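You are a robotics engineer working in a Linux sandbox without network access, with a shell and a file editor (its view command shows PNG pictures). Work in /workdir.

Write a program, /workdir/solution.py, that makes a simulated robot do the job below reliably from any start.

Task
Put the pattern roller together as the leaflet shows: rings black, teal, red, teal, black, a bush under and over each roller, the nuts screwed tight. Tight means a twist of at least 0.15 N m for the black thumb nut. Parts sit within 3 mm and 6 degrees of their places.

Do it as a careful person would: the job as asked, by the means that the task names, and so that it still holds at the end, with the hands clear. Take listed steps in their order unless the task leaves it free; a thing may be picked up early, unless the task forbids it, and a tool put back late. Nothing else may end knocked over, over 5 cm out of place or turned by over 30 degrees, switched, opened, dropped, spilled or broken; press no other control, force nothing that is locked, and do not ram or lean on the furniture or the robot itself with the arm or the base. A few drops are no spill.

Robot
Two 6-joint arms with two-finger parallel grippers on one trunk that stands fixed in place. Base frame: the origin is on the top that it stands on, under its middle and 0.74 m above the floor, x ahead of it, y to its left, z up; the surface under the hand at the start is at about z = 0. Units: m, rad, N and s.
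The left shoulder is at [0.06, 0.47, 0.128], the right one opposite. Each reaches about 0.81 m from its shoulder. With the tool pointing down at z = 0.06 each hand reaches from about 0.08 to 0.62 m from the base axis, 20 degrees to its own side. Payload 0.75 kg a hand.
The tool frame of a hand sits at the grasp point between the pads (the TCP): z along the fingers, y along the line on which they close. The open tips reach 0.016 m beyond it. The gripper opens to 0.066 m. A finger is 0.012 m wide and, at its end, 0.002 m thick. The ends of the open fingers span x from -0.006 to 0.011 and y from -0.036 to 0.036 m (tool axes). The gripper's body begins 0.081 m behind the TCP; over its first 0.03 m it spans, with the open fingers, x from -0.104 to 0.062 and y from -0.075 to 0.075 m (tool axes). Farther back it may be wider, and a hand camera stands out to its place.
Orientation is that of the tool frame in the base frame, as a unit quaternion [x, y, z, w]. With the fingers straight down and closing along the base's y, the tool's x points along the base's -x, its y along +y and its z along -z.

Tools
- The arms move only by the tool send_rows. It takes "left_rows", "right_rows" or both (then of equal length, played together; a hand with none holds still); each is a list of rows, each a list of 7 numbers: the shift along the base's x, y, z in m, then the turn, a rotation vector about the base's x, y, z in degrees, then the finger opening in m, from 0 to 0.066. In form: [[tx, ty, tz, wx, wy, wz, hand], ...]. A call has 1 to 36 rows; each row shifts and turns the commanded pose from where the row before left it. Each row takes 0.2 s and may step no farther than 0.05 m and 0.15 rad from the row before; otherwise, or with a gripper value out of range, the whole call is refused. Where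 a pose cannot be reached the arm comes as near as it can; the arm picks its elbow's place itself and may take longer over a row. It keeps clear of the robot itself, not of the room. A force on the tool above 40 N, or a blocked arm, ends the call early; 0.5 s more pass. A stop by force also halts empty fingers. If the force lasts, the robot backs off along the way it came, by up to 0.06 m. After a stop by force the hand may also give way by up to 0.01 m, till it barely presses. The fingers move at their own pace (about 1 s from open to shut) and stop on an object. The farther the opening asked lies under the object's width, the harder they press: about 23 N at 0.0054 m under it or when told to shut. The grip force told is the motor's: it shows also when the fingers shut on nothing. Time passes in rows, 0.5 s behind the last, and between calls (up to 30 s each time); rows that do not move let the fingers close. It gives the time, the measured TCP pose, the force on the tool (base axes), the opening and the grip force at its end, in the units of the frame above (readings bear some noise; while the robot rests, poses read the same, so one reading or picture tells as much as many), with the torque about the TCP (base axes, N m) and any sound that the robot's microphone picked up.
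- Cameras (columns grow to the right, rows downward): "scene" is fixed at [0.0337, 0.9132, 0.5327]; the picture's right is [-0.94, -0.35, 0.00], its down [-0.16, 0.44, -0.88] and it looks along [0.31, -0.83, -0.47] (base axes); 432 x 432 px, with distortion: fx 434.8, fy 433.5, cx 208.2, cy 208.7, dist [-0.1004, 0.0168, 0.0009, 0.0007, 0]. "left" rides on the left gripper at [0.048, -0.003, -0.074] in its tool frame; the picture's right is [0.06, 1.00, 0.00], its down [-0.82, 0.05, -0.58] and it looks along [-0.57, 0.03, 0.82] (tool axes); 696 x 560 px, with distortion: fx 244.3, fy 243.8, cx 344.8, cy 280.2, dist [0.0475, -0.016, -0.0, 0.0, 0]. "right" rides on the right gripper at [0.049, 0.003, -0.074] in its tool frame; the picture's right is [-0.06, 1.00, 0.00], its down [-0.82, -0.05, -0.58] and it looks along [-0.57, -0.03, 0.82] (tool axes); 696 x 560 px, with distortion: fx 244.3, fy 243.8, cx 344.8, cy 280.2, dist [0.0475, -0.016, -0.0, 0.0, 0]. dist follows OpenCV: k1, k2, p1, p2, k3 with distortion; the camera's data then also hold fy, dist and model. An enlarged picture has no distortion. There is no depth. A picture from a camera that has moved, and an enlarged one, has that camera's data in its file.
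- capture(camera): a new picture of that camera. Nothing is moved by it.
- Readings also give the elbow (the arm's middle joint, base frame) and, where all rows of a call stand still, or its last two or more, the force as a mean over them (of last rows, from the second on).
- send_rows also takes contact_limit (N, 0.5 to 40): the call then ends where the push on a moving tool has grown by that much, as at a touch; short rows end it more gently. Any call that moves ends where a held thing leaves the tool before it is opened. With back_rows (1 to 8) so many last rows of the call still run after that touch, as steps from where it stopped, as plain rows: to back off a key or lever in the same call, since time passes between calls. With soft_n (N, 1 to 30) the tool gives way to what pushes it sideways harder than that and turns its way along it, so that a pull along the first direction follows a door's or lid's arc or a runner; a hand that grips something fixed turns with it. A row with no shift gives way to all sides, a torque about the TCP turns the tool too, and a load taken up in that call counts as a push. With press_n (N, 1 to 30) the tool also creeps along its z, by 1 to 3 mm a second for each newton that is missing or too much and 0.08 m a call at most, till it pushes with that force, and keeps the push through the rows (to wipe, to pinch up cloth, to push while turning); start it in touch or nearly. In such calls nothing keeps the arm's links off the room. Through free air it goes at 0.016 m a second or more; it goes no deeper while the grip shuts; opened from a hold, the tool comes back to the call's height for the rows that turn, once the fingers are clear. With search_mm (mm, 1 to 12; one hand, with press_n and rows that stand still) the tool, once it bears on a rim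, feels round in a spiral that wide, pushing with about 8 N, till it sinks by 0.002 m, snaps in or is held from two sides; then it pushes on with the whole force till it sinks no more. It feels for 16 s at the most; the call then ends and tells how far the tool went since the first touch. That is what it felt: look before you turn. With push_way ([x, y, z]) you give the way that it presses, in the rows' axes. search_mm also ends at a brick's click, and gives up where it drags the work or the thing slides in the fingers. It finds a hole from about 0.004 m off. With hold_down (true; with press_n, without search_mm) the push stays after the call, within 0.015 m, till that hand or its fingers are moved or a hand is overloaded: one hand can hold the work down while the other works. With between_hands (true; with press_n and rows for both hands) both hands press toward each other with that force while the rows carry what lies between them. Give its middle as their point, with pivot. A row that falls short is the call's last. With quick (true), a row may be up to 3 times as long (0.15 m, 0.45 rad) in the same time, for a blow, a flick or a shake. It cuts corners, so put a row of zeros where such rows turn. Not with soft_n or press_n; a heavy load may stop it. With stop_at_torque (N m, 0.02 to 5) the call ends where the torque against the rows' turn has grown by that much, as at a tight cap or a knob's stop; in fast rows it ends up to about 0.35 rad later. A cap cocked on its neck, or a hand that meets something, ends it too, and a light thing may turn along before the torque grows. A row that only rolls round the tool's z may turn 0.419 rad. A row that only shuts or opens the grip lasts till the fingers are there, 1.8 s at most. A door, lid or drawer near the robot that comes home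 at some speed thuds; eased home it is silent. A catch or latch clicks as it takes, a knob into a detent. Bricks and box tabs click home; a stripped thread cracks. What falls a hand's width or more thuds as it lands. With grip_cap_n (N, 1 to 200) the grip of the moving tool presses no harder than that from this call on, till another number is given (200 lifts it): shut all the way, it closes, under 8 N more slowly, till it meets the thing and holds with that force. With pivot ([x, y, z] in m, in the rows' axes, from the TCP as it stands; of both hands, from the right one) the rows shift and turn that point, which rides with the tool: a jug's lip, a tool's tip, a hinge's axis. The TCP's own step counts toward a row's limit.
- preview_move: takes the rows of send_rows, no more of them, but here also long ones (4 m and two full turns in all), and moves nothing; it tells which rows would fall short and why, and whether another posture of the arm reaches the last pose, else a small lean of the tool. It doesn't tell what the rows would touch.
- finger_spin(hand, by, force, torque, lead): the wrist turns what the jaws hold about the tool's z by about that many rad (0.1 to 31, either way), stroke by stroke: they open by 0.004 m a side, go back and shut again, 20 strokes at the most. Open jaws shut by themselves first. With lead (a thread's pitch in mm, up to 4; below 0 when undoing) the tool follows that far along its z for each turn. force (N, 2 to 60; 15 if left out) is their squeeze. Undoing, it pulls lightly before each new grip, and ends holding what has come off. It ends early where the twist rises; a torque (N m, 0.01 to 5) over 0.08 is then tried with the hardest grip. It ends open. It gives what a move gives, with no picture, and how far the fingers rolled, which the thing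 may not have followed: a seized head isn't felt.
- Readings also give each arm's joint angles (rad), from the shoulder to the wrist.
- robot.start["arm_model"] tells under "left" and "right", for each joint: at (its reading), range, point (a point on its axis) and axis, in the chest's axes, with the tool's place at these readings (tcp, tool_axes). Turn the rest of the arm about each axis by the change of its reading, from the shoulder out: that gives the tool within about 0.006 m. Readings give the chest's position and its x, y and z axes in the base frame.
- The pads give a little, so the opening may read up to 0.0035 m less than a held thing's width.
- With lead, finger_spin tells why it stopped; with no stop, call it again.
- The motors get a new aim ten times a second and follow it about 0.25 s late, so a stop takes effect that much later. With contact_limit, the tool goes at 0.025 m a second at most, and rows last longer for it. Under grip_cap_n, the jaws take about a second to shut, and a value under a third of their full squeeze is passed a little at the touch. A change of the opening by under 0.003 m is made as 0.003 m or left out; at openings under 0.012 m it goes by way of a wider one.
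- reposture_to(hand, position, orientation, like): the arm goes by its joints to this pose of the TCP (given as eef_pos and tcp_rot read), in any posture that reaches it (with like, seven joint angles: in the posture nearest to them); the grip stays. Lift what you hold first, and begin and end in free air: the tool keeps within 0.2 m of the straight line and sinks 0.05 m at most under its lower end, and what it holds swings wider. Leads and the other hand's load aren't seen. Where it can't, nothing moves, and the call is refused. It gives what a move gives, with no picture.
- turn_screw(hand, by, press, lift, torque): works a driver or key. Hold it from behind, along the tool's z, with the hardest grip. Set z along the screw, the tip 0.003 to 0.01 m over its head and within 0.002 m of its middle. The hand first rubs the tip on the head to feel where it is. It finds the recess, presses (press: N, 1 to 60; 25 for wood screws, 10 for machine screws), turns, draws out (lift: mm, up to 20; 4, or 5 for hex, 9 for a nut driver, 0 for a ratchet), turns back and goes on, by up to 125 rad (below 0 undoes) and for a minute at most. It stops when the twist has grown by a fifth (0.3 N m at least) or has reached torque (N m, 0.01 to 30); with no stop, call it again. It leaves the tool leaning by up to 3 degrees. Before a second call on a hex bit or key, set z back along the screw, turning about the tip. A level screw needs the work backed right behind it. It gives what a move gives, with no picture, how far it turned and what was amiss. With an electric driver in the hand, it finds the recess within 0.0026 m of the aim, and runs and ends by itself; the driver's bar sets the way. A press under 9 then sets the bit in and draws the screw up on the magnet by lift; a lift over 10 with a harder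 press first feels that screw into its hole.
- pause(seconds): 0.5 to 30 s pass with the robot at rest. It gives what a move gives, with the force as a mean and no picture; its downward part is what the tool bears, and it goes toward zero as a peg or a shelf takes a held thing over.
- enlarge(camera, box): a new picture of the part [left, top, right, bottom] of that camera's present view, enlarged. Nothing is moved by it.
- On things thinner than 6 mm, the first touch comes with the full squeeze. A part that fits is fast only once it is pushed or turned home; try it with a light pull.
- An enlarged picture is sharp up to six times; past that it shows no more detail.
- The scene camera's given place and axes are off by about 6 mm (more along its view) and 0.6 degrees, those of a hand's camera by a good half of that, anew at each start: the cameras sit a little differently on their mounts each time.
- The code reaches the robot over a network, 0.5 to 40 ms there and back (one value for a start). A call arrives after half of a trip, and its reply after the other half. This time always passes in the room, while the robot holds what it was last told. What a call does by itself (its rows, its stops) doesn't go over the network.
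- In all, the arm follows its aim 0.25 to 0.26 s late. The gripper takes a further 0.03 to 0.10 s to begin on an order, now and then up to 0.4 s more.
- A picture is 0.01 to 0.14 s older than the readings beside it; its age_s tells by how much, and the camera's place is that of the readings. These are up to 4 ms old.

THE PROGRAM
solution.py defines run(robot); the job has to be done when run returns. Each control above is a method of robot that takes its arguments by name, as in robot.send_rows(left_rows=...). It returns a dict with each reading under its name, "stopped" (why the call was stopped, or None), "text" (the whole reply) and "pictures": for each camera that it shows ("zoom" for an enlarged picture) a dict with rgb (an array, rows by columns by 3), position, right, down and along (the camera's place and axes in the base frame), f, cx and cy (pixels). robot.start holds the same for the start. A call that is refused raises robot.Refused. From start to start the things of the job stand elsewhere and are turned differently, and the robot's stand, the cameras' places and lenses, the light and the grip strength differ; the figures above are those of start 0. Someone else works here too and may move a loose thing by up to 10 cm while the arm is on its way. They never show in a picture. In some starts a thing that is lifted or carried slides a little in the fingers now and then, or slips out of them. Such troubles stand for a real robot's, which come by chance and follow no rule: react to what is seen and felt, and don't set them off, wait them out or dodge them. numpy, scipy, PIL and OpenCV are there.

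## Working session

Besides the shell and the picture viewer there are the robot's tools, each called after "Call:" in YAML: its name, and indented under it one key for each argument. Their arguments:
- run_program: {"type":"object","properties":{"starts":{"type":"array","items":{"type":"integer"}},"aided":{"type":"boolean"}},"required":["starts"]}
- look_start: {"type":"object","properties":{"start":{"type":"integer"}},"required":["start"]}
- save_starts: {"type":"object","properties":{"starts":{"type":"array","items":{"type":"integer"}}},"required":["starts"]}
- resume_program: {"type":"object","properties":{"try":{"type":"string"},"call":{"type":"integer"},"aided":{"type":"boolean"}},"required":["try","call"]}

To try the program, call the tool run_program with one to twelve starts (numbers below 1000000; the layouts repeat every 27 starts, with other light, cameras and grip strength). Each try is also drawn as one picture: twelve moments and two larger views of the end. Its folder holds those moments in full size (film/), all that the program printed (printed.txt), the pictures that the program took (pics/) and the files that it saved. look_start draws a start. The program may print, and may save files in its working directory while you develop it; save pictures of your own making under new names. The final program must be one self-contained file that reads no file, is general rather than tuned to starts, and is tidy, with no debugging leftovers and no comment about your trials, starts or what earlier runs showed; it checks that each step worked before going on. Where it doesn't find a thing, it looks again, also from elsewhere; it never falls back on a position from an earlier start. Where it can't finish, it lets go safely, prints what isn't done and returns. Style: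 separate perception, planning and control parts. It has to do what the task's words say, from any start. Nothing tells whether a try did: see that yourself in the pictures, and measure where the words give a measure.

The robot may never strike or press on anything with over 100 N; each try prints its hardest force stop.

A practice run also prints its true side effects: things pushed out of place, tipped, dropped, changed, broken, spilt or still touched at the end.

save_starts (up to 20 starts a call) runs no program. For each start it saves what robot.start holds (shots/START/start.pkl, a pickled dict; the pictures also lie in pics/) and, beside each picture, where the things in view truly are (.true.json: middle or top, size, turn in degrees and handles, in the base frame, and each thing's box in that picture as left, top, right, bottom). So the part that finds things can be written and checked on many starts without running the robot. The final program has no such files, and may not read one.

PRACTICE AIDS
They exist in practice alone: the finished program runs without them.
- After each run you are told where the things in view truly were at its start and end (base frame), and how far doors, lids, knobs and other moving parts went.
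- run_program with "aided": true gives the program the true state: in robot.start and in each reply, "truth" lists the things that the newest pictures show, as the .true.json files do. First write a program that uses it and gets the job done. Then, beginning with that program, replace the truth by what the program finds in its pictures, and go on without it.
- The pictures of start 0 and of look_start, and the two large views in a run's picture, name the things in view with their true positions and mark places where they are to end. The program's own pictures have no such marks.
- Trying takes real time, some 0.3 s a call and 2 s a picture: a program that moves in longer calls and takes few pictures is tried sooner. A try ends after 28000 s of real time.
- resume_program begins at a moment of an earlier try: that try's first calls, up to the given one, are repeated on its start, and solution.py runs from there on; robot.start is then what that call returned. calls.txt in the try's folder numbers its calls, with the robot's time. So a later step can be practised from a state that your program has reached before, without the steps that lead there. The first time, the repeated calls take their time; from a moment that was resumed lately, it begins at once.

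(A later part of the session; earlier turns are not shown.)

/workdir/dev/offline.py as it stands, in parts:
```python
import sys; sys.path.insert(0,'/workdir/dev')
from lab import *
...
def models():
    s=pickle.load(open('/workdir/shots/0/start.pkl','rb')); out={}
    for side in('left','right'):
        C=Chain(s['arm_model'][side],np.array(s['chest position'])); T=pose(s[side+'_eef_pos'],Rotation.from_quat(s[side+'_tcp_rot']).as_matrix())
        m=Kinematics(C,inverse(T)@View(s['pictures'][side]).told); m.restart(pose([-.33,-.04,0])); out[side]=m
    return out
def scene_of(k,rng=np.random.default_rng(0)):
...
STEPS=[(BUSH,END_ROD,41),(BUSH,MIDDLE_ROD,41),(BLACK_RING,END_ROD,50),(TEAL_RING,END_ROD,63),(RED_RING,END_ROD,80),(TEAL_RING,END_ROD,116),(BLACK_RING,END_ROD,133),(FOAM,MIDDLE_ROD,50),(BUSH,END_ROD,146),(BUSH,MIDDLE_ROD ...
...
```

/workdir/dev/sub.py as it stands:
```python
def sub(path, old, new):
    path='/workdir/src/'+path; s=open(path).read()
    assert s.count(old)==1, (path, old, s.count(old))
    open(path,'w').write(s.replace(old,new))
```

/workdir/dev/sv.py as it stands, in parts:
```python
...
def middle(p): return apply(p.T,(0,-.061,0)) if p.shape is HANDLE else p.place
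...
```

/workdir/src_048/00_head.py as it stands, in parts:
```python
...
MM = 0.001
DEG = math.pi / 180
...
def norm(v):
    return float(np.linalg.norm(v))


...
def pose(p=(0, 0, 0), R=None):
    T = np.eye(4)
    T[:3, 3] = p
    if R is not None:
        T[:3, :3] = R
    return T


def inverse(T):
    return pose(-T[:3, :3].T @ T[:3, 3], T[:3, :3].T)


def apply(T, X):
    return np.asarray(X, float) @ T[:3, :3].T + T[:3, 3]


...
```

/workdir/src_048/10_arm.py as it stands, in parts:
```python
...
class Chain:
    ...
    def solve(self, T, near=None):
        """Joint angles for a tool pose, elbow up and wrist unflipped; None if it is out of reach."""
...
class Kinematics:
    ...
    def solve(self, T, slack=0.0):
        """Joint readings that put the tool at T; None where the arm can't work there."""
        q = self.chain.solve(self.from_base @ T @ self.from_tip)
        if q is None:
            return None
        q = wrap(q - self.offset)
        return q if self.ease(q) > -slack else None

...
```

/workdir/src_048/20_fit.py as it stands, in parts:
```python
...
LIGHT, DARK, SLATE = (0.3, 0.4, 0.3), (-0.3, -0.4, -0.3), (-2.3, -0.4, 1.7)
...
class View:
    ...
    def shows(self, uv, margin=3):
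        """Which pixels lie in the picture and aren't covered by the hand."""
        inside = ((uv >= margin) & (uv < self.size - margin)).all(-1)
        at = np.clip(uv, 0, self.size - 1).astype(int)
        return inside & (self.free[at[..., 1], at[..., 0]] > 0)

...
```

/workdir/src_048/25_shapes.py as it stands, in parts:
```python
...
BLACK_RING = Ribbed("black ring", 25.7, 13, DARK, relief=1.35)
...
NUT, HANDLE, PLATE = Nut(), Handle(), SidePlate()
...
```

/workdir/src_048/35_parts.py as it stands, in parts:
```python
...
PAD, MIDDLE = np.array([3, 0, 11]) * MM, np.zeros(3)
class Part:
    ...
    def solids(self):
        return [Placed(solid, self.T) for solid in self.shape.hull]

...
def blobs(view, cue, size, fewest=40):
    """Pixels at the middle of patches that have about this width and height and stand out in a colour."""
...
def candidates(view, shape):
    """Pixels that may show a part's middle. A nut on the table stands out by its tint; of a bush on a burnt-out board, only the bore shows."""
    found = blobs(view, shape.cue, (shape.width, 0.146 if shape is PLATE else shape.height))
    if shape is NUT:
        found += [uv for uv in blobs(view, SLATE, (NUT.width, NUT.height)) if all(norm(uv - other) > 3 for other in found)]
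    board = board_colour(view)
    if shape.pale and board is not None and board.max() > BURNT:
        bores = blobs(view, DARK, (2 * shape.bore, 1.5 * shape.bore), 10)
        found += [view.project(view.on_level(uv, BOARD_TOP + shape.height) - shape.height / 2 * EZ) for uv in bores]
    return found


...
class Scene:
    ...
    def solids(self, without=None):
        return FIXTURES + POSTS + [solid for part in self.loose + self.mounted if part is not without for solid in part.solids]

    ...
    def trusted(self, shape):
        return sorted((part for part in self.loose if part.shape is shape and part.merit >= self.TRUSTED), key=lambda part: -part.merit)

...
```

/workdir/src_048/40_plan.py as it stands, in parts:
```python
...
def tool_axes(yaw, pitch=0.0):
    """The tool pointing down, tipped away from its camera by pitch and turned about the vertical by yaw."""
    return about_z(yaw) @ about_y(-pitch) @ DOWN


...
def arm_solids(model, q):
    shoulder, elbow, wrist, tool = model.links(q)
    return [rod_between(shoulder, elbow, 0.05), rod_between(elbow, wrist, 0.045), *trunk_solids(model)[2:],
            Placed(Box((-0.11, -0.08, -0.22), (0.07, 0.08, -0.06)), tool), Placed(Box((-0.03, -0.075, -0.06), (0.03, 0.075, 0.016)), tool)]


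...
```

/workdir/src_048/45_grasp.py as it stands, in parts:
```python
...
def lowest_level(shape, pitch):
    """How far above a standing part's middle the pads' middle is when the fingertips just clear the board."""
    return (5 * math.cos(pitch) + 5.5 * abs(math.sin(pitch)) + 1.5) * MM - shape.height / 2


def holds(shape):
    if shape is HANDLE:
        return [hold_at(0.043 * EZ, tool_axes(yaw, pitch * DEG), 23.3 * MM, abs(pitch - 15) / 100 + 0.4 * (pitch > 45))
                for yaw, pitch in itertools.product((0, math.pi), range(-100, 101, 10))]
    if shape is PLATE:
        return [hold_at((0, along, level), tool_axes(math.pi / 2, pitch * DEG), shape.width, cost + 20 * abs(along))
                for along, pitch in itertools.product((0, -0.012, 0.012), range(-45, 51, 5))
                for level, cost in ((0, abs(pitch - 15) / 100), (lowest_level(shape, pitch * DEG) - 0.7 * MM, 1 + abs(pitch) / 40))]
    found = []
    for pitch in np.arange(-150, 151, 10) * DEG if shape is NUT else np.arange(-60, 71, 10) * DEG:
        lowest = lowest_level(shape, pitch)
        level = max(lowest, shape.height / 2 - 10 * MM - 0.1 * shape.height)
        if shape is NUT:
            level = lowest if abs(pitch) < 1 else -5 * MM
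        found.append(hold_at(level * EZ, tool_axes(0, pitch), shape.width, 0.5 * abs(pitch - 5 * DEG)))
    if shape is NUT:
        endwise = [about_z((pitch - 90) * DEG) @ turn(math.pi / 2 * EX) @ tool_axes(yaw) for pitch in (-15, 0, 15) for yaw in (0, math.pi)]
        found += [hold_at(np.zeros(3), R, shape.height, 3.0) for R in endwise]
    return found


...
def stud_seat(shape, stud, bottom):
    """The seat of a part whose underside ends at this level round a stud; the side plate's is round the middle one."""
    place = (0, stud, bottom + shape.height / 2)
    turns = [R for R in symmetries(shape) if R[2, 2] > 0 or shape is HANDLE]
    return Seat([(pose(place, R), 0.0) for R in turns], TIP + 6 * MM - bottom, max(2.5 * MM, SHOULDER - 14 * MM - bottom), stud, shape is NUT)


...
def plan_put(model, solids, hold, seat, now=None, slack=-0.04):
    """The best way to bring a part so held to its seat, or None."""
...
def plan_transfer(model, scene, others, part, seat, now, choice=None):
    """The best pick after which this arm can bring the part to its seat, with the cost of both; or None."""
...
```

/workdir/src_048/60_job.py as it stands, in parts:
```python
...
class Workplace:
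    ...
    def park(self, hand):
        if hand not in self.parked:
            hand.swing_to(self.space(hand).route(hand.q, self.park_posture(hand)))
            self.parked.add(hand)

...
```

```bash
cd /workdir; cat src/00_head.py; cat src/25_shapes.py
```

```text
"""Assembles the pattern roller: bushes, rings, foam roller, handle, side plate and thumb nuts."""
import os

os.environ.setdefault("OPENBLAS_NUM_THREADS", "1")

import contextlib
import copy
import functools
import itertools
import math
from collections import namedtuple

import cv2
import numpy as np
from scipy.spatial.transform import Rotation

cv2.setNumThreads(1)

MM = 0.001
DEG = math.pi / 180
EX, EY, EZ = np.eye(3)


class Trouble(Exception):
    """A step did not work out."""


# ======================================================================================
# Geometry
# ======================================================================================

def unit(v):
    v = np.asarray(v, float)
    return v / np.maximum(np.linalg.norm(v, axis=-1, keepdims=True), 1e-12)


def norm(v):
    return float(np.linalg.norm(v))


def cross(a, b):
    return np.array([a[1] * b[2] - a[2] * b[1], a[2] * b[0] - a[0] * b[2], a[0] * b[1] - a[1] * b[0]])


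def skew(v):
    return np.array([[0, -v[2], v[1]], [v[2], 0, -v[0]], [-v[1], v[0], 0]])


def turn(v):
    """Rotation matrix of a rotation vector."""
    return cv2.Rodrigues(np.asarray(v, float))[0]


def turn_vector(R):
    """Rotation vector of a rotation matrix."""
    v = np.array([R[2, 1] - R[1, 2], R[0, 2] - R[2, 0], R[1, 0] - R[0, 1]]) / 2
    sine, cosine = norm(v), (np.trace(R) - 1) / 2
    if cosine < -0.99:
        return Rotation.from_matrix(R).as_rotvec()
    return v if sine < 1e-9 else v * math.atan2(sine, cosine) / sine


def angle(a, b):
    return math.atan2(norm(cross(a, b)), float(np.dot(a, b)))


def swing(a, b):
    """Shortest rotation that takes direction a to direction b."""
    axis = cross(a, b)
    if norm(axis) < 1e-9:
        axis = cross(a, EX if abs(unit(a)[0]) < 0.9 else EY)
    return turn(unit(axis) * angle(a, b))


def pose(p=(0, 0, 0), R=None):
    T = np.eye(4)
    T[:3, 3] = p
    if R is not None:
        T[:3, :3] = R
    return T


def inverse(T):
    return pose(-T[:3, :3].T @ T[:3, 3], T[:3, :3].T)


def apply(T, X):
    return np.asarray(X, float) @ T[:3, :3].T + T[:3, 3]


def shifted(T, d):
    return pose(T[:3, 3] + d, T[:3, :3])


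def nudged(T, x, pivot=None):
    """T shifted by x[:3] and turned by x[3:] about the pivot, both in the outer frame's axes."""
    pivot = T[:3, 3] if pivot is None else pivot
    R = turn(x[3:])
    return pose(R @ (T[:3, 3] - pivot) + pivot + x[:3], R @ T[:3, :3])


def gap(A, B):
    """Shift and turn that take pose A to pose B."""
    return np.r_[B[:3, 3] - A[:3, 3], turn_vector(B[:3, :3] @ A[:3, :3].T)]


def spread(shift, rotation):
    """Information matrix of a pose known to within these deviations."""
    return np.diag(1 / np.r_[np.broadcast_to(shift, 3), np.broadcast_to(rotation, 3)] ** 2)


class Cylinder:
    """Solid cylinder along z."""

    def __init__(self, radius, z0, z1, x=0.0, y=0.0):
        self.radius, self.half = radius, (z1 - z0) / 2
        self.centre, self.reach = np.array([x, y, (z0 + z1) / 2]), math.hypot(radius, self.half)

    def distance(self, X):
        d = X - self.centre
        a, b = np.hypot(d[..., 0], d[..., 1]) - self.radius, np.abs(d[..., 2]) - self.half
        return np.hypot(np.maximum(a, 0), np.maximum(b, 0)) + np.minimum(np.maximum(a, b), 0)

    def blocks(self, eye, X, grow):
        """Which of the sight lines from the eye to the points X pass through it."""
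        o, d = eye - self.centre, X - eye
        a = d[:, 0] ** 2 + d[:, 1] ** 2 + 1e-15
        b = (d[:, 0] * o[0] + d[:, 1] * o[1]) / a
        disc = b * b - (o[0] ** 2 + o[1] ** 2 - (self.radius + grow) ** 2) / a
        root = np.sqrt(np.maximum(disc, 0))
        dz = np.where(np.abs(d[:, 2]) < 1e-12, 1e-12, d[:, 2])
        t0, t1 = (-self.half - grow - o[2]) / dz, (self.half + grow - o[2]) / dz
        enter, leave = np.maximum(-b - root, np.minimum(t0, t1)), np.minimum(-b + root, np.maximum(t0, t1))
        return (disc > 0) & (np.maximum(enter, 0) < np.minimum(leave, 1))

    def surface(self, step):
        a = np.linspace(0, 2 * math.pi, max(6, int(2 * math.pi * self.radius / step)), endpoint=False)
        rim = np.c_[np.cos(a), np.sin(a), 0 * a] * self.radius
        levels = np.linspace(-self.half, self.half, 2 + int(2 * self.half / step))
        return np.vstack([rim + z * EZ for z in levels] + [EZ * self.half, -EZ * self.half]) + self.centre


class Box:
    def __init__(self, low, high):
        self.centre, self.half = np.add(high, low) / 2, np.subtract(high, low) / 2
        self.reach = norm(self.half)

    def distance(self, X):
        d = np.abs(X - self.centre) - self.half
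        return np.linalg.norm(np.maximum(d, 0), axis=-1) + np.minimum(d.max(-1), 0)

    def blocks(self, eye, X, grow):
        o, d = eye - self.centre, X - eye
        d = np.where(np.abs(d) < 1e-12, 1e-12, d)
        t0, t1 = (-self.half - grow - o) / d, (self.half + grow - o) / d
        return np.maximum(np.minimum(t0, t1).max(1), 0) < np.minimum(np.maximum(t0, t1).min(1), 1)

    def surface(self, step):
        axes = [np.linspace(-h, h, 2 + int(2 * h / step)) for h in self.half]
        X = np.stack(np.meshgrid(*axes), -1).reshape(-1, 3)
        return X[(np.abs(X) > self.half - 1e-9).any(1)] + self.centre


class Placed:
    """A solid with a pose of its own."""

    def __init__(self, solid, T):
        self.solid, self.T, self.back = solid, T, inverse(T)
        self.centre, self.reach = apply(T, solid.centre), solid.reach

    def distance(self, X):
        return self.solid.distance(apply(self.back, X))

    def blocks(self, eye, X, grow):
        return self.solid.blocks(apply(self.back, eye), apply(self.back, X), grow)

    def surface(self, step):
        return apply(self.T, self.solid.surface(step))


def rod_between(a, b, radius):
    return Placed(Cylinder(radius, -radius, norm(b - a) + radius), pose(a, swing(EZ, b - a)))


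# ======================================================================================
# Perception: what the things look like
# ======================================================================================
# The world frame has its origin on the table under the cage's middle rod, with y toward the end rod.
# A shape lists its edges as an eye sees them, a sample every so many pixels (spacing). The edges of a
# pale one may vanish in a burnt-out picture. A part is looked at with pixels no smaller than finest.

PITCH = 53.25 * MM
BOARD_TOP, JIG_TOP, CAGE_FLOOR, SHOULDER, PLATE_TOP, TIP = 14 * MM, 36 * MM, 41 * MM, 156 * MM, 161 * MM, 168 * MM
END_ROD, MIDDLE_ROD, POST = PITCH, 0.0, -PITCH
BOARD = Box((-0.145, -0.44, -0.1), (0.185, 0.40, BOARD_TOP))
JIG = Box((-0.036, -0.09, BOARD_TOP), (0.036, 0.09, JIG_TOP))
SQUARE_POST = Box((-5.65 * MM, POST - 5.65 * MM, CAGE_FLOOR), (5.65 * MM, POST + 5.65 * MM, SHOULDER))
RODS = [Cylinder(4 * MM, CAGE_FLOOR, SHOULDER, 0, y) for y in (END_ROD, MIDDLE_ROD)]
STUDS = [Cylinder(3 * MM, SHOULDER, TIP, 0, y) for y in (END_ROD, MIDDLE_ROD, POST)]
POSTS = [SQUARE_POST, *RODS, *STUDS]
HANDLE_PEG = Box((-0.072, -0.2635, BOARD_TOP), (-0.058, -0.2495, 0.055))
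CAGE_BASE, CAGE_ROOF = (Box((-0.02, -0.073, JIG_TOP), (0.02, 0.073, top)) for top in (CAGE_FLOOR, PLATE_TOP))
FIXTURES = [JIG, CAGE_BASE, HANDLE_PEG, *[Box((0.096, y - 5 * MM, 0), (0.153, y + 5 * MM, 0.026)) for y in (-0.0345, 0.0345)]]
FLOORS = [Box((-0.6, -1.5, -0.5), (0.5, 1.5, 0)), BOARD]
LEAFLET = Placed(Box((0, -0.235, 0), (0.3, 0.215, 0.32)), pose((0.2, 0, 0), about_y(29.5 * DEG)))
SURROUNDINGS = [Box((0.39, -1.5, 0), (0.9, 1.5, 1)), Box((0.21, -0.235, 0), (0.5, 0.215, 0.02)), LEAFLET,
                Box((-0.025, -0.56, 0), (0.065, -0.506, 0.03)), Box((-0.3, -1.2, 0), (0.4, -0.56, 0.1)),
                Box((-0.3, 0.58, 0), (0.4, 1.2, 0.1))]
PLATE_STORE = np.array([0.125, 0, 28.5 * MM])
WORK_AREA = Box((-0.26, -0.54, -1), (0.3, 0.54, 1))


def slab_outline(eye, z0, z1, cue, step):
    """Outline of a side plate that lies between two levels."""
    near, far = (z1, z0) if eye[2] > (z0 + z1) / 2 else (z0, z1)
    rows = stadium(PITCH, 19.8 * MM, near, cue, step)
    rows[((eye - rows[:, :3]) * rows[:, 6:9]).sum(1) > 0, 2] = far
    return rows


def stud_edges(eye, y, foot, step):
    """Edges of the part of a stud that stands out above a level."""
    bearing, half = facing(eye, 0, y, 3 * MM)
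    return np.vstack([limbs(eye, 2.9 * MM, foot + 1 * MM, TIP - 1 * MM, ANY, step, 0, y), arc(np.array([0, y, TIP]), 2 * MM, ANY, step),
                      arc(np.array([0, y, TIP - 1 * MM]), 2.9 * MM, ANY, step, bearing + half, 2 * math.pi - 2 * half)])


class Bench:
    """The board with the jig and the cage in it."""

    spacing, contrast, pale = 7, 0.1, True
    solids = [JIG, SQUARE_POST, *RODS]

    def __init__(self, board=True, cage=True):
        self.board, self.cage = board, cage

    def edges(self, eye, step):
        rows = [slab_outline(eye, JIG_TOP + 1 * MM, CAGE_FLOOR, BLUE, 0.7 * step)]
        if self.board:
            corners = [BOARD.centre + BOARD.half * (x, y, 1) for x, y in ((-1, -1), (1, -1), (1, 1), (-1, 1))]
            rows += [line(corners[i - 1], corners[i], out, LIGHT, 1.5 * step) for i, out in enumerate((-EX, -EY, EX, EY))]
        if self.cage:
            rows += [box_edges(eye, JIG, YELLOW, step, None), box_edges(eye, SQUARE_POST, ANY, step, None)]
            rows += [limbs(eye, 4 * MM, CAGE_FLOOR, SHOULDER, ANY, step, 0, y) for y in (END_ROD, MIDDLE_ROD)]
        return np.vstack(rows)


class Cage:
    """The cage seen from near by, with its studs."""

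    spacing, contrast, pale = 7, 0.1, True
    solids = [SQUARE_POST, *RODS, *[Cylinder(2.8 * MM, SHOULDER, TIP - 1 * MM, 0, y) for y in (END_ROD, MIDDLE_ROD, POST)]]

    def edges(self, eye, step):
        rows = [slab_outline(eye, JIG_TOP + 1 * MM, CAGE_FLOOR, BLUE, 1.5 * step), box_edges(eye, SQUARE_POST, ANY, 2 * step, None)]
        rows += [limbs(eye, 4 * MM, CAGE_FLOOR, SHOULDER - 1 * MM, ANY, 2 * step, 0, y) for y in (END_ROD, MIDDLE_ROD)]
        return np.vstack(rows + [stud_edges(eye, y, SHOULDER, step / 2) for y in (END_ROD, MIDDLE_ROD, POST)])


class CageTop:
    """The side plate on the cage, with nuts at these places and these studs bare."""

    spacing, contrast, pale = 2.5, 0.1, False

    def __init__(self, nuts, studs):
        self.nuts, self.studs = nuts, studs
        self.solids = [Placed(Cylinder(11 * MM, -10 * MM, 1 * MM), pose(place)) for place in nuts]

    def edges(self, eye, step):
        rows = [slab_outline(eye, SHOULDER, PLATE_TOP, BLUE, step)] + [stud_edges(eye, y, PLATE_TOP, step / 2) for y in self.studs]
        return np.vstack(rows + [NUT.edges(eye - place, step) + np.r_[place, np.zeros(9)] for place in self.nuts])


class Fingers:
    """The two fingers in the tool frame. Their corners are given as x, y beyond the pad, z in mm."""

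    spacing, contrast, pale, solids = 5, 0.15, False, []
    TIP_NEAR, TIP_FAR, TIP_OUT = (8.15, -0.1, 16), (-1.74, -0.1, 16), (8.15, 1.6, 16)
    ROOT_FAR, ROOT_OUT = (-20.7, 5.17, -35), (16.1, 19.7, -25)
    BLADE = [TIP_NEAR, TIP_FAR, TIP_OUT, ROOT_OUT, ROOT_FAR, (-28, 7, -55), (16, 7, -45)]
    BASE = [ROOT_OUT, (19, 31, -36), (27, 33, -46), (28, 42, -66), (28, 7, -66), (-28, 7, -55), (-28, 7, -78), (-28, 42, -78)]

    def __init__(self, opening):
        self.opening = opening

    def corners(self, corners, side):
        return (np.array(corners) * MM + EY * self.opening / 2) * (1, side, 1)

    def edges(self, eye, step):
        rows = []
        for side in (-1, 1):
            near, far, out, root_far, root_out = self.corners(
                [self.TIP_NEAR, self.TIP_FAR, self.TIP_OUT, self.ROOT_FAR, self.ROOT_OUT], side)
            rows += [line(0.9 * near + 0.1 * far, 0.9 * far + 0.1 * near, -side * EY, DARK, 1 * MM),
                     line(0.97 * far + 0.03 * root_far, root_far, -side * EY, DARK, 1.8 * MM),
                     line(0.95 * out + 0.05 * root_out, root_out, EX, DARK, 1.5 * MM)]
        return np.vstack(rows)

    def mask(self, view, tool):
        """Marks what the hand hides in a picture of its own camera."""
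        rail = np.array([(x, y, z) for x in (-0.03, 0.033) for y in (-0.078, 0.078) for z in (-0.080, -0.11)])
        bodies = [self.corners(body, side) for body in (self.BLADE, self.BASE) for side in (-1, 1)]
        for corners in bodies + [rail]:
            mix = np.linspace(0, 1, 9)[:, None, None, None]
            X = apply(tool, (mix * corners[:, None] + (1 - mix) * corners[None]).reshape(-1, 3))
            X = X[(X - view.eye) @ view.T[:3, 2] > 4 * MM]
            if len(X) > 2:
                outline = cv2.convexHull(np.clip(view.project(X), -4000, 4000).astype(np.int32))
                cv2.fillConvexPoly(view.free, outline, 0)
        view.free = cv2.erode(view.free, np.ones((3 + 2 * int(view.focal[0] / 160),) * 2, np.uint8))


class Round:
    """A cylindrical part with a bore along z. Like every part, it has its origin in the middle of the bore."""

    spacing, contrast, finest, bore, reversible = 4, 0.1, 0.17 * MM, 4.5 * MM, True

    def __init__(self, name, radius, height, cue, relief=0.0):
        self.name, self.cue, self.pale = name, cue, cue is WHITE
        self.radius, self.height, self.relief = radius * MM, height * MM, relief * MM
        self.width = 2 * (self.radius + self.relief)
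        self.solids = [Cylinder(self.radius, -self.height / 2, self.height / 2)]
        self.hull = [Cylinder(self.width / 2, -self.height / 2, self.height / 2)]
        self.corners = revolved([(self.width / 2, -self.height / 2), (self.width / 2, self.height / 2)])

    def edges(self, eye, step):
        bearing, half = facing(eye, 0, 0, self.radius)
        rows = [] if self.relief else [limbs(eye, self.radius, -self.height / 2, self.height / 2, self.cue, step)]
        for way in (-1, 1):
            face = way * self.height / 2 * EZ
            if eye[2] * way > self.height / 2:
                rows += [arc(face, self.radius, self.cue, step, bearing + half, 2 * math.pi - 2 * half),
                         arc(face, self.radius, ANY, step, bearing - half, 2 * half), arc(face, self.bore, ANY, step / 2)]
            elif half > 0.05:
                rows.append(arc(face, self.radius, self.cue, step * (3 if self.relief else 1), bearing - half, 2 * half))
                rows[-1][:, 8] = way
        return np.vstack(rows or [np.zeros((0, 12))])


class Ribbed(Round):
    """A ring with two ribs round it."""

    RIB = (1.7 * MM, 4.65 * MM)

    def __init__(self, *arguments, **options):
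        super().__init__(*arguments, **options)
        profile = [(self.radius, self.height / 2), (self.width / 2, self.RIB[1])]
        self.outline = revolved([(radius, way * z) for radius, z in profile for way in (-1, 1)], 72)

    def edges(self, eye, step):
        way, (bearing, half) = math.copysign(1, eye[2]), facing(eye, 0, 0, self.radius)
        rows = [silhouette(eye, self.outline, ANY, step)]
        if abs(eye[2]) > self.height:
            face = way * self.height / 2 * EZ
            rows += [arc(face, self.bore, ANY, step / 2), arc(face, self.radius, self.cue, step, bearing + half, 2 * math.pi - 2 * half)]
            rows += [arc(way * z * EZ, radius, cue, 2 * step, bearing - 0.7 * half, 1.4 * half)
                     for z, radius, cue in ((self.RIB[1], self.radius, DARK), (self.RIB[0], self.width / 2, LIGHT)) if half > 0.05]
        return np.vstack(rows)


class Squeezed:
    """A rubber ring between the fingers: thinner along a direction by a share, and thicker across it."""

    pale, solids = False, []

    def __init__(self, shape, direction, share):
        self.shape, self.spacing, self.contrast = shape, shape.spacing, shape.contrast
        self.warp = (1 + share / 2) * np.eye(3) - 1.5 * share * np.outer(direction, direction)

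    def edges(self, eye, step):
        rows = self.shape.edges(np.linalg.solve(self.warp, eye), step)
        rows[:, :3] = rows[:, :3] @ self.warp
        return rows


class Nut:
    """A knurled base with a blind bore, under a conical cap."""

    name, cue, spacing, contrast, pale, finest, reversible = "thumb nut", DARK, 3, 0.1, False, 0.33 * MM, False
    height, width, bore = 20 * MM, 24.4 * MM, 3.25 * MM
    BASE = revolved(np.array([(10, -10), (11.7, -8.8), (11.7, 1.1), (10, 2.2), (6.8, 3.2)]) * MM)
    CAP = revolved(np.array([(6.8, 3.2), (8.5, 4.8), (6.4, 8.1), (0.1, 10)]) * MM)
    corners = np.vstack([BASE, CAP])
    solids, hull = [], [Cylinder(12.2 * MM, -10 * MM, 2 * MM), Cylinder(8.5 * MM, 2 * MM, 10 * MM)]

    def __init__(self, outline=DARK):
        self.outline = outline

    def edges(self, eye, step):
        aside = unit(cross(EZ, eye)) * (11.7 + min(0.5, norm(unit(eye)[:2]))) * MM
        ridges = [side * aside + z * EZ for side in (-1, 1) for z in (-8.8 * MM, 1.1 * MM)]
        base, cap = silhouette(eye, np.vstack([self.BASE, ridges]), self.outline, step), silhouette(eye, self.CAP, self.outline, step)
        rows = [outside(base, cap), outside(cap, base)]
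        if step < 1.3 * MM and unit(eye)[2] > 0.6:
            bearing = math.atan2(eye[1], eye[0])
            rows += [arc(z * MM * EZ, radius * MM, ANY, step, bearing - 1, 2) for radius, z in ((8.5, 4.8), (6.4, 8.1))]
        if eye[2] < -self.height:
            rows.append(arc(-self.height / 2 * EZ, self.bore, ANY, step / 2))
        return np.vstack(rows)


class Handle:
    """A square sleeve with a wooden grip along -y."""

    name, cue, spacing, contrast, pale, finest, reversible = "handle", DARK, 5, 0.1, False, 0.25 * MM, True
    height, width, bore = 115 * MM, 24 * MM, 6.85 * MM
    SLEEVE = Box(np.array([-11.65, -11.65, -57.2]) * MM, np.array([11.65, 11.65, 57.2]) * MM)
    ALONG_GRIP = pose(R=turn(EX * math.pi / 2))
    GRIP = apply(ALONG_GRIP, revolved(np.array([(9, 30), (12.3, 38), (13.2, 60), (14.1, 85), (13.6, 110), (12.1, 130), (9, 134)]) * MM))
    solids = [SLEEVE, Placed(Cylinder(12 * MM, 38 * MM, 130 * MM), ALONG_GRIP), Placed(Cylinder(8.8 * MM, 0, 38 * MM), ALONG_GRIP)]
    hull = [SLEEVE, Placed(Cylinder(14 * MM, 34 * MM, 134 * MM), ALONG_GRIP), solids[2]]
    corners = np.vstack([SLEEVE.surface(1), GRIP])
    GRIP_MIDDLE, GRIP_SIZE = -80 * MM * EY, (27 * MM, 105 * MM)

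    def __init__(self, outline=DARK):
        self.outline = outline

    def edges(self, eye, step):
        rows = [box_edges(eye, self.SLEEVE, self.outline, step, None), silhouette(eye, self.GRIP, YELLOW, step)]
        rows[1] = rows[1][rows[1][:, 1] < -33 * MM]
        if abs(eye[2]) > self.height / 2:
            rows.append(square(self.bore, math.copysign(self.SLEEVE.half[2], eye[2]), DARK, step))
        return np.vstack(rows)


class SidePlate:
    """A flat bar along y, with a hole for each stud."""

    name, cue, spacing, contrast, pale, finest, reversible = "side plate", BLUE, 5, 0.1, False, 0.2 * MM, True
    height, width, bore = 5 * MM, 39.6 * MM, 3.7 * MM
    solids = hull = [Box((-width / 2, -PITCH, -height / 2), (width / 2, PITCH, height / 2)),
                     Cylinder(width / 2, -height / 2, height / 2, 0, PITCH), Cylinder(width / 2, -height / 2, height / 2, 0, -PITCH)]
    corners = np.vstack([solid.surface(5 * MM) for solid in hull[1:]])

    def edges(self, eye, step):
        face = math.copysign(self.height / 2, eye[2])
        holes = [arc(np.array([0, y, face]), self.bore, ANY, step / 2) for y in (-PITCH, 0, PITCH)]
        return np.vstack([slab_outline(eye, -self.height / 2, self.height / 2, BLUE, step), *holes])


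BUSH, FOAM = Round("white bush", 11, 9, WHITE), Round("foam roller", 24.4, 96, YELLOW)
BLACK_RING = Ribbed("black ring", 25.7, 13, DARK, relief=1.35)
TEAL_RING, RED_RING = Round("teal ring", 26, 17, TEAL, relief=1.3), Round("red ring", 26, 36, RED, relief=1.3)
RINGS = (BLACK_RING, TEAL_RING, RED_RING)
NUT, HANDLE, PLATE = Nut(), Handle(), SidePlate()
ON_TABLE = {NUT: Nut(outline=ANY), HANDLE: Handle(outline=ANY)}
KIT = {FOAM: 1, RED_RING: 1, TEAL_RING: 2, PLATE: 1, HANDLE: 1, BLACK_RING: 2, BUSH: 4, NUT: 3}
ROLLER_BOTTOM, ROLLER_TOP = CAGE_FLOOR + BUSH.height, CAGE_FLOOR + BUSH.height + FOAM.height
# What may bear a small part that misses its stud
LEDGES = {NUT: [CAGE_ROOF], BUSH: [JIG, CAGE_BASE, *[Cylinder(25 * MM, ROLLER_TOP - 0.02, ROLLER_TOP, 0, y) for y in (END_ROD, MIDDLE_ROD)]]}
```

```bash
cd /workdir; cat > /tmp/ed.py <<'E'
import sys; sys.path.insert(0,'/workdir/dev')
from sub import sub
sub('45_grasp.py','''                for level, cost in ((0, abs(pitch - 15) / 100), (lowest_level(shape, pitch * DEG) - 0.7 * MM, 1 + abs(pitch) / 40))]''',
'''                for level, cost in ((-3 * MM, abs(pitch - 15) / 100), (0, 0.3 + abs(pitch - 15) / 100),
                                    (lowest_level(shape, pitch * DEG) - 0.7 * MM, 1.3 + abs(pitch) / 40))]''')
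sub('35_parts.py','''    """Pixels that may show a part's middle. A nut on the table stands out by its tint; of a bush on a burnt-out board, only the bore shows."""
    found = blobs(view, shape.cue, (shape.width, 0.146 if shape is PLATE else shape.height))
    if shape is NUT:
        found += [uv for uv in blobs(view, SLATE, (NUT.width, NUT.height)) if all(norm(uv - other) > 3 for other in found)]''',
'''    """Pixels that may show a part's middle. Against the table, black stands out by its tint; on a burnt-out board, only a bush's bore shows."""
    size = (shape.width, 0.146 if shape is PLATE else shape.height)
    found = blobs(view, shape.cue, size)
    if shape in (NUT, BLACK_RING):
        found += [uv for uv in blobs(view, SLATE, size) if all(norm(uv - other) > 3 for other in found)]''')
E
python /tmp/ed.py; cat > /tmp/pl.py <<'E'
import sys; sys.path.insert(0,'/workdir/dev')
from offline import *
M=models(); park={s:M[s].solve(pose([-.08,.42*(1 if s=='left' else -1.1),.27],tool_axes(0))) for s in M}
for k in (0,1,8,9,24):
    S=scene_of(k)
    for sh,stud,b in STEPS[:-1]:
        seat=stud_seat(sh,stud,b*MM); part=S.trusted(sh)[0]; S.loose.remove(part); part.T=[P for P,_ in seat.poses if P[2,2]>0][0]; S.mounted.append(part)
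    seat=stud_seat(PLATE,0,.156); part=S.trusted(PLATE)[0]
    for s,m in M.items():
        o='left' if s=='right' else 'right'; oth=arm_solids(M[o],park[o]); t=time.time()
        p=plan_transfer(m,S,oth,part,seat,park[s])
        if p:
            put=plan_put(m,S.solids(part)+oth,p.hold,seat); H=inverse(p.hold.held)
            print(k,s,'cost',round(p.cost,2),'pad in part',np.round(apply(H,PAD)/MM,1),'z',np.round(H[:3,2],2),'release',put.release/MM,'%.1fs'%(time.time()-t))
        else: print(k,s,None)
E
python /tmp/pl.py; grep -h -A14 "== side plate" runs/048_start3{31,37,21}/out.txt | cut -c1-220
```

```text
0 left cost 0.09 pad in part [-0.  0. -3.] z [ 0.   0.3 -1. ] release 0.0 0.0s
0 right cost 0.21 pad in part [ 0.  0. -3.] z [ 0.   0.4 -0.9] release 0.0 0.0s
1 left cost 0.09 pad in part [-0.  0. -3.] z [ 0.   0.3 -1. ] release 0.0 0.0s
1 right cost 0.21 pad in part [ 0.  0. -3.] z [ 0.   0.4 -0.9] release 0.0 0.0s
8 left cost 0.09 pad in part [-0.  0. -3.] z [ 0.   0.3 -1. ] release 0.0 0.0s
8 right cost 0.21 pad in part [ 0.  0. -3.] z [ 0.   0.4 -0.9] release 0.0 0.0s
9 left cost 0.09 pad in part [-0.  0. -3.] z [ 0.   0.3 -1. ] release 0.0 0.0s
9 right cost 0.21 pad in part [ 0.  0. -3.] z [ 0.   0.4 -0.9] release 0.0 0.0s
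24 left cost 0.09 pad in part [-0.  0. -3.] z [ 0.   0.3 -1. ] release 0.0 0.0s
24 right cost 0.21 pad in part [ 0.  0. -3.] z [ 0.   0.4 -0.9] release 0.0 0.0s
 668 p103 == side plate middle rod
 668 p103 step 11 call 391 cpu 111
 674 p105 examine side plate [(0.92, 0)] [125.3  -0.7  29.7]
 674 p105 plan right 0.17 [-0.4  0.  -0.9] 0.053 0.022
 682 p106 before 0.88 315 [-0.5  1.1  0.2] [-0.   0.2 -0.1]
 688 p106 settled 3 0.91 -0.61
 690 p106 at part [ 0.5  1.2 -1.7]
 691 p106 grip 39.10 30.00
 692 p107 held 0.85 303 [-1.5  0.   0.3] [ 0.4 -0.6 -0. ]
side plate, middle rod: the right arm was held up: stopped in row 5 (right hand): the held thing left the tool; the commanded pose is now the measured one
 718 p112 examine side plate [(0.86, 23)] [85.6  8.6 23.6]
 718 p112 push right [  0.2 120.    0. ] 1.25 [-0.2  0.4 -0.9]
 750 p112 settled 0 1.36 1.71
 752 p112 behind [ 1.8 -1.9 -2.1]
 755 p112 pushed [  2.1 -30.4   0.3]
--
 580 p96 == side plate middle rod
 580 p96 step 11 call 355 cpu 97
 586 p98 examine side plate [(0.87, 0)] [125.4  -0.2  29.4]
 586 p98 plan right 0.17 [-0.4  0.  -0.9] 0.053 0.022
 594 p99 before 0.83 321 [-0.2  1.1  1.1] [-0.2  0.3 -0.1]
 597 p99 settled 1 0.70 -0.37
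 598 p99 at part [-0.3  0.6 -0.4]
 600 p99 grip 39.30 21.10
 601 p100 held 0.83 298 [ 0.  -0.   0.1] [-0.2 -0.   0.8]
side plate, middle rod: the right arm was held up: stopped in row 4 (right hand): the held thing left the tool; the commanded pose is now the measured one
 623 p104 examine side plate [(0.9, 1)] [128.4   1.8  29.2]
 623 p104 plan left 0.050 [-0.3  0.  -1. ] 0.053 0.022
 630 p105 before 0.84 299 [ 0.5 -1.1  0.4] [ 0.1  0.7 -0.1]
 638 p105 settled 4 0.79 1.44
 639 p105 at part [ 0.3 -0.4 -1.1]
--
 629 p99 == side plate middle rod
 629 p99 step 11 call 374 cpu 94
 641 p101 examine side plate [(0.91, 0)] [124.7   0.1  29.2]
 641 p101 plan left 0.050 [-0.3  0.  -1. ] 0.053 0.022
 648 p102 before 0.88 299 [ 0.7 -0.8  0.4] [-0.   0.1 -0. ]
 652 p102 settled 1 0.51 -0.14
 653 p102 at part [1.5 0.5 0.3]
 654 p102 grip 39.10 32.70
 655 p103 held 0.87 284 [-0.1  0.1  0.3] [ 0.2 -0.1 -0.1]
 658 p105 held 0.81 282 [ 0.1 -0.1  0. ] [0.3 0.  0. ]
 658 p105 cage 0.65 48 [-0.1 -0.8  0.7] [-0.1  0.  -0.1]
 660 p105 above [-1.4  0.9 12.2]
 662 p105 settled 0 0.47 -1.11
 664 p105 down [ 0.8 -0.5  2.2] [0.0, -1.8, 5.4]
 665 p105 seat [ 0.8 -0.4  1.6] [0.7, -2.3, 5.2] 0.000
```

```bash
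cd /workdir; python dev/build.py solution.py; cp solution.py sol_049.py; rm -rf src_049; cp -r src src_049; python -m pyflakes solution.py 2>/dev/null | head; grep -n -i "trial\|layout\|debug\|truth\|open(\|pickle\|imwrite\|earlier run\|practice" solution.py; grep -n "print(" solution.py; grep -n "#" solution.py | grep -v "====="
```

```text
lines 2620 longest 146
1265:        def is_open(T):
1272:                 for T in (pose(spot + (shape.height / 2 + 1 * MM) * EZ) for spot in spots) if is_open(T)]
1274:        best = max((fit for fit in fits if is_open(fit.T)), key=merit_of, default=None)
2436:        print(f"The {part.shape.name} was felt to go on, and shows there only faintly.")
2550:                print(f"{task}: {trouble}")
2606:                    print(f"Withdrawing the {hand.side} hand: {trouble}")
2616:        print("The pattern roller is assembled.")
2619:        print(f"Stopped because {trouble}. Not done: {missing or 'the last check of the nuts'}.")
29:# Geometry
186:# Arm model
341:# Perception: fitting a shape's edges to a picture
344:# A cue weighs the log colours so that the sum is higher inside an edge than outside it.
565:# score: mean support of the visible edge samples; weakest: that on the worst side; information: about the pivot, without the prior
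597:# Perception: what the things look like
599:# The world frame has its origin on the table under the cage's middle rod, with y toward the end rod.
600:# A shape lists its edges as an eye sees them, a sample every so many pixels (spacing). The edges of a
601:# pale one may vanish in a burnt-out picture. A part is looked at with pixels no smaller than finest.
860:# What may bear a small part that misses its stud
865:# Perception: where the cameras are
953:# Perception: where the parts are
956:# The board's hue, and those of the parts beside it
1293:# Planning: free space and ways through it
1323:# Cross sections of a finger in mm: z, then x from and to, then y beyond the pad from and to.
1513:# Planning: how to hold a part, take it and put it down
1516:# held: the part's pose in the tool frame; width: between the pads
1518:# poses: the part's equivalent poses there, each with a cost; the rest are heights above them:
1519:# hover to begin from, and entered, the highest at which it may be let go
1521:# back: how far off the hand begins its approach
1523:# pose: the part's pose at the seat; release: how far above that it is let go
1525:# start: the tool's pose behind the part; stroke: its shift from there
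1531:# Tilts in degrees at which a part may be put on the board, each with a cost
1749:# Control: one arm with its gripper and camera
1966:# Control: the two arms at the bench
2222:# The job
2249:        self.failed = []  # the hand at work in each failed attempt at the present step
2250:        self.tightened = {}  # nut: the hand that turned it, and the middle of its seat as that hand found it
2351:        trust = (worth(cage) > 0.3) * (0.3 if seat.screwed else 1.0)  # the side plate hides most of the cage
```

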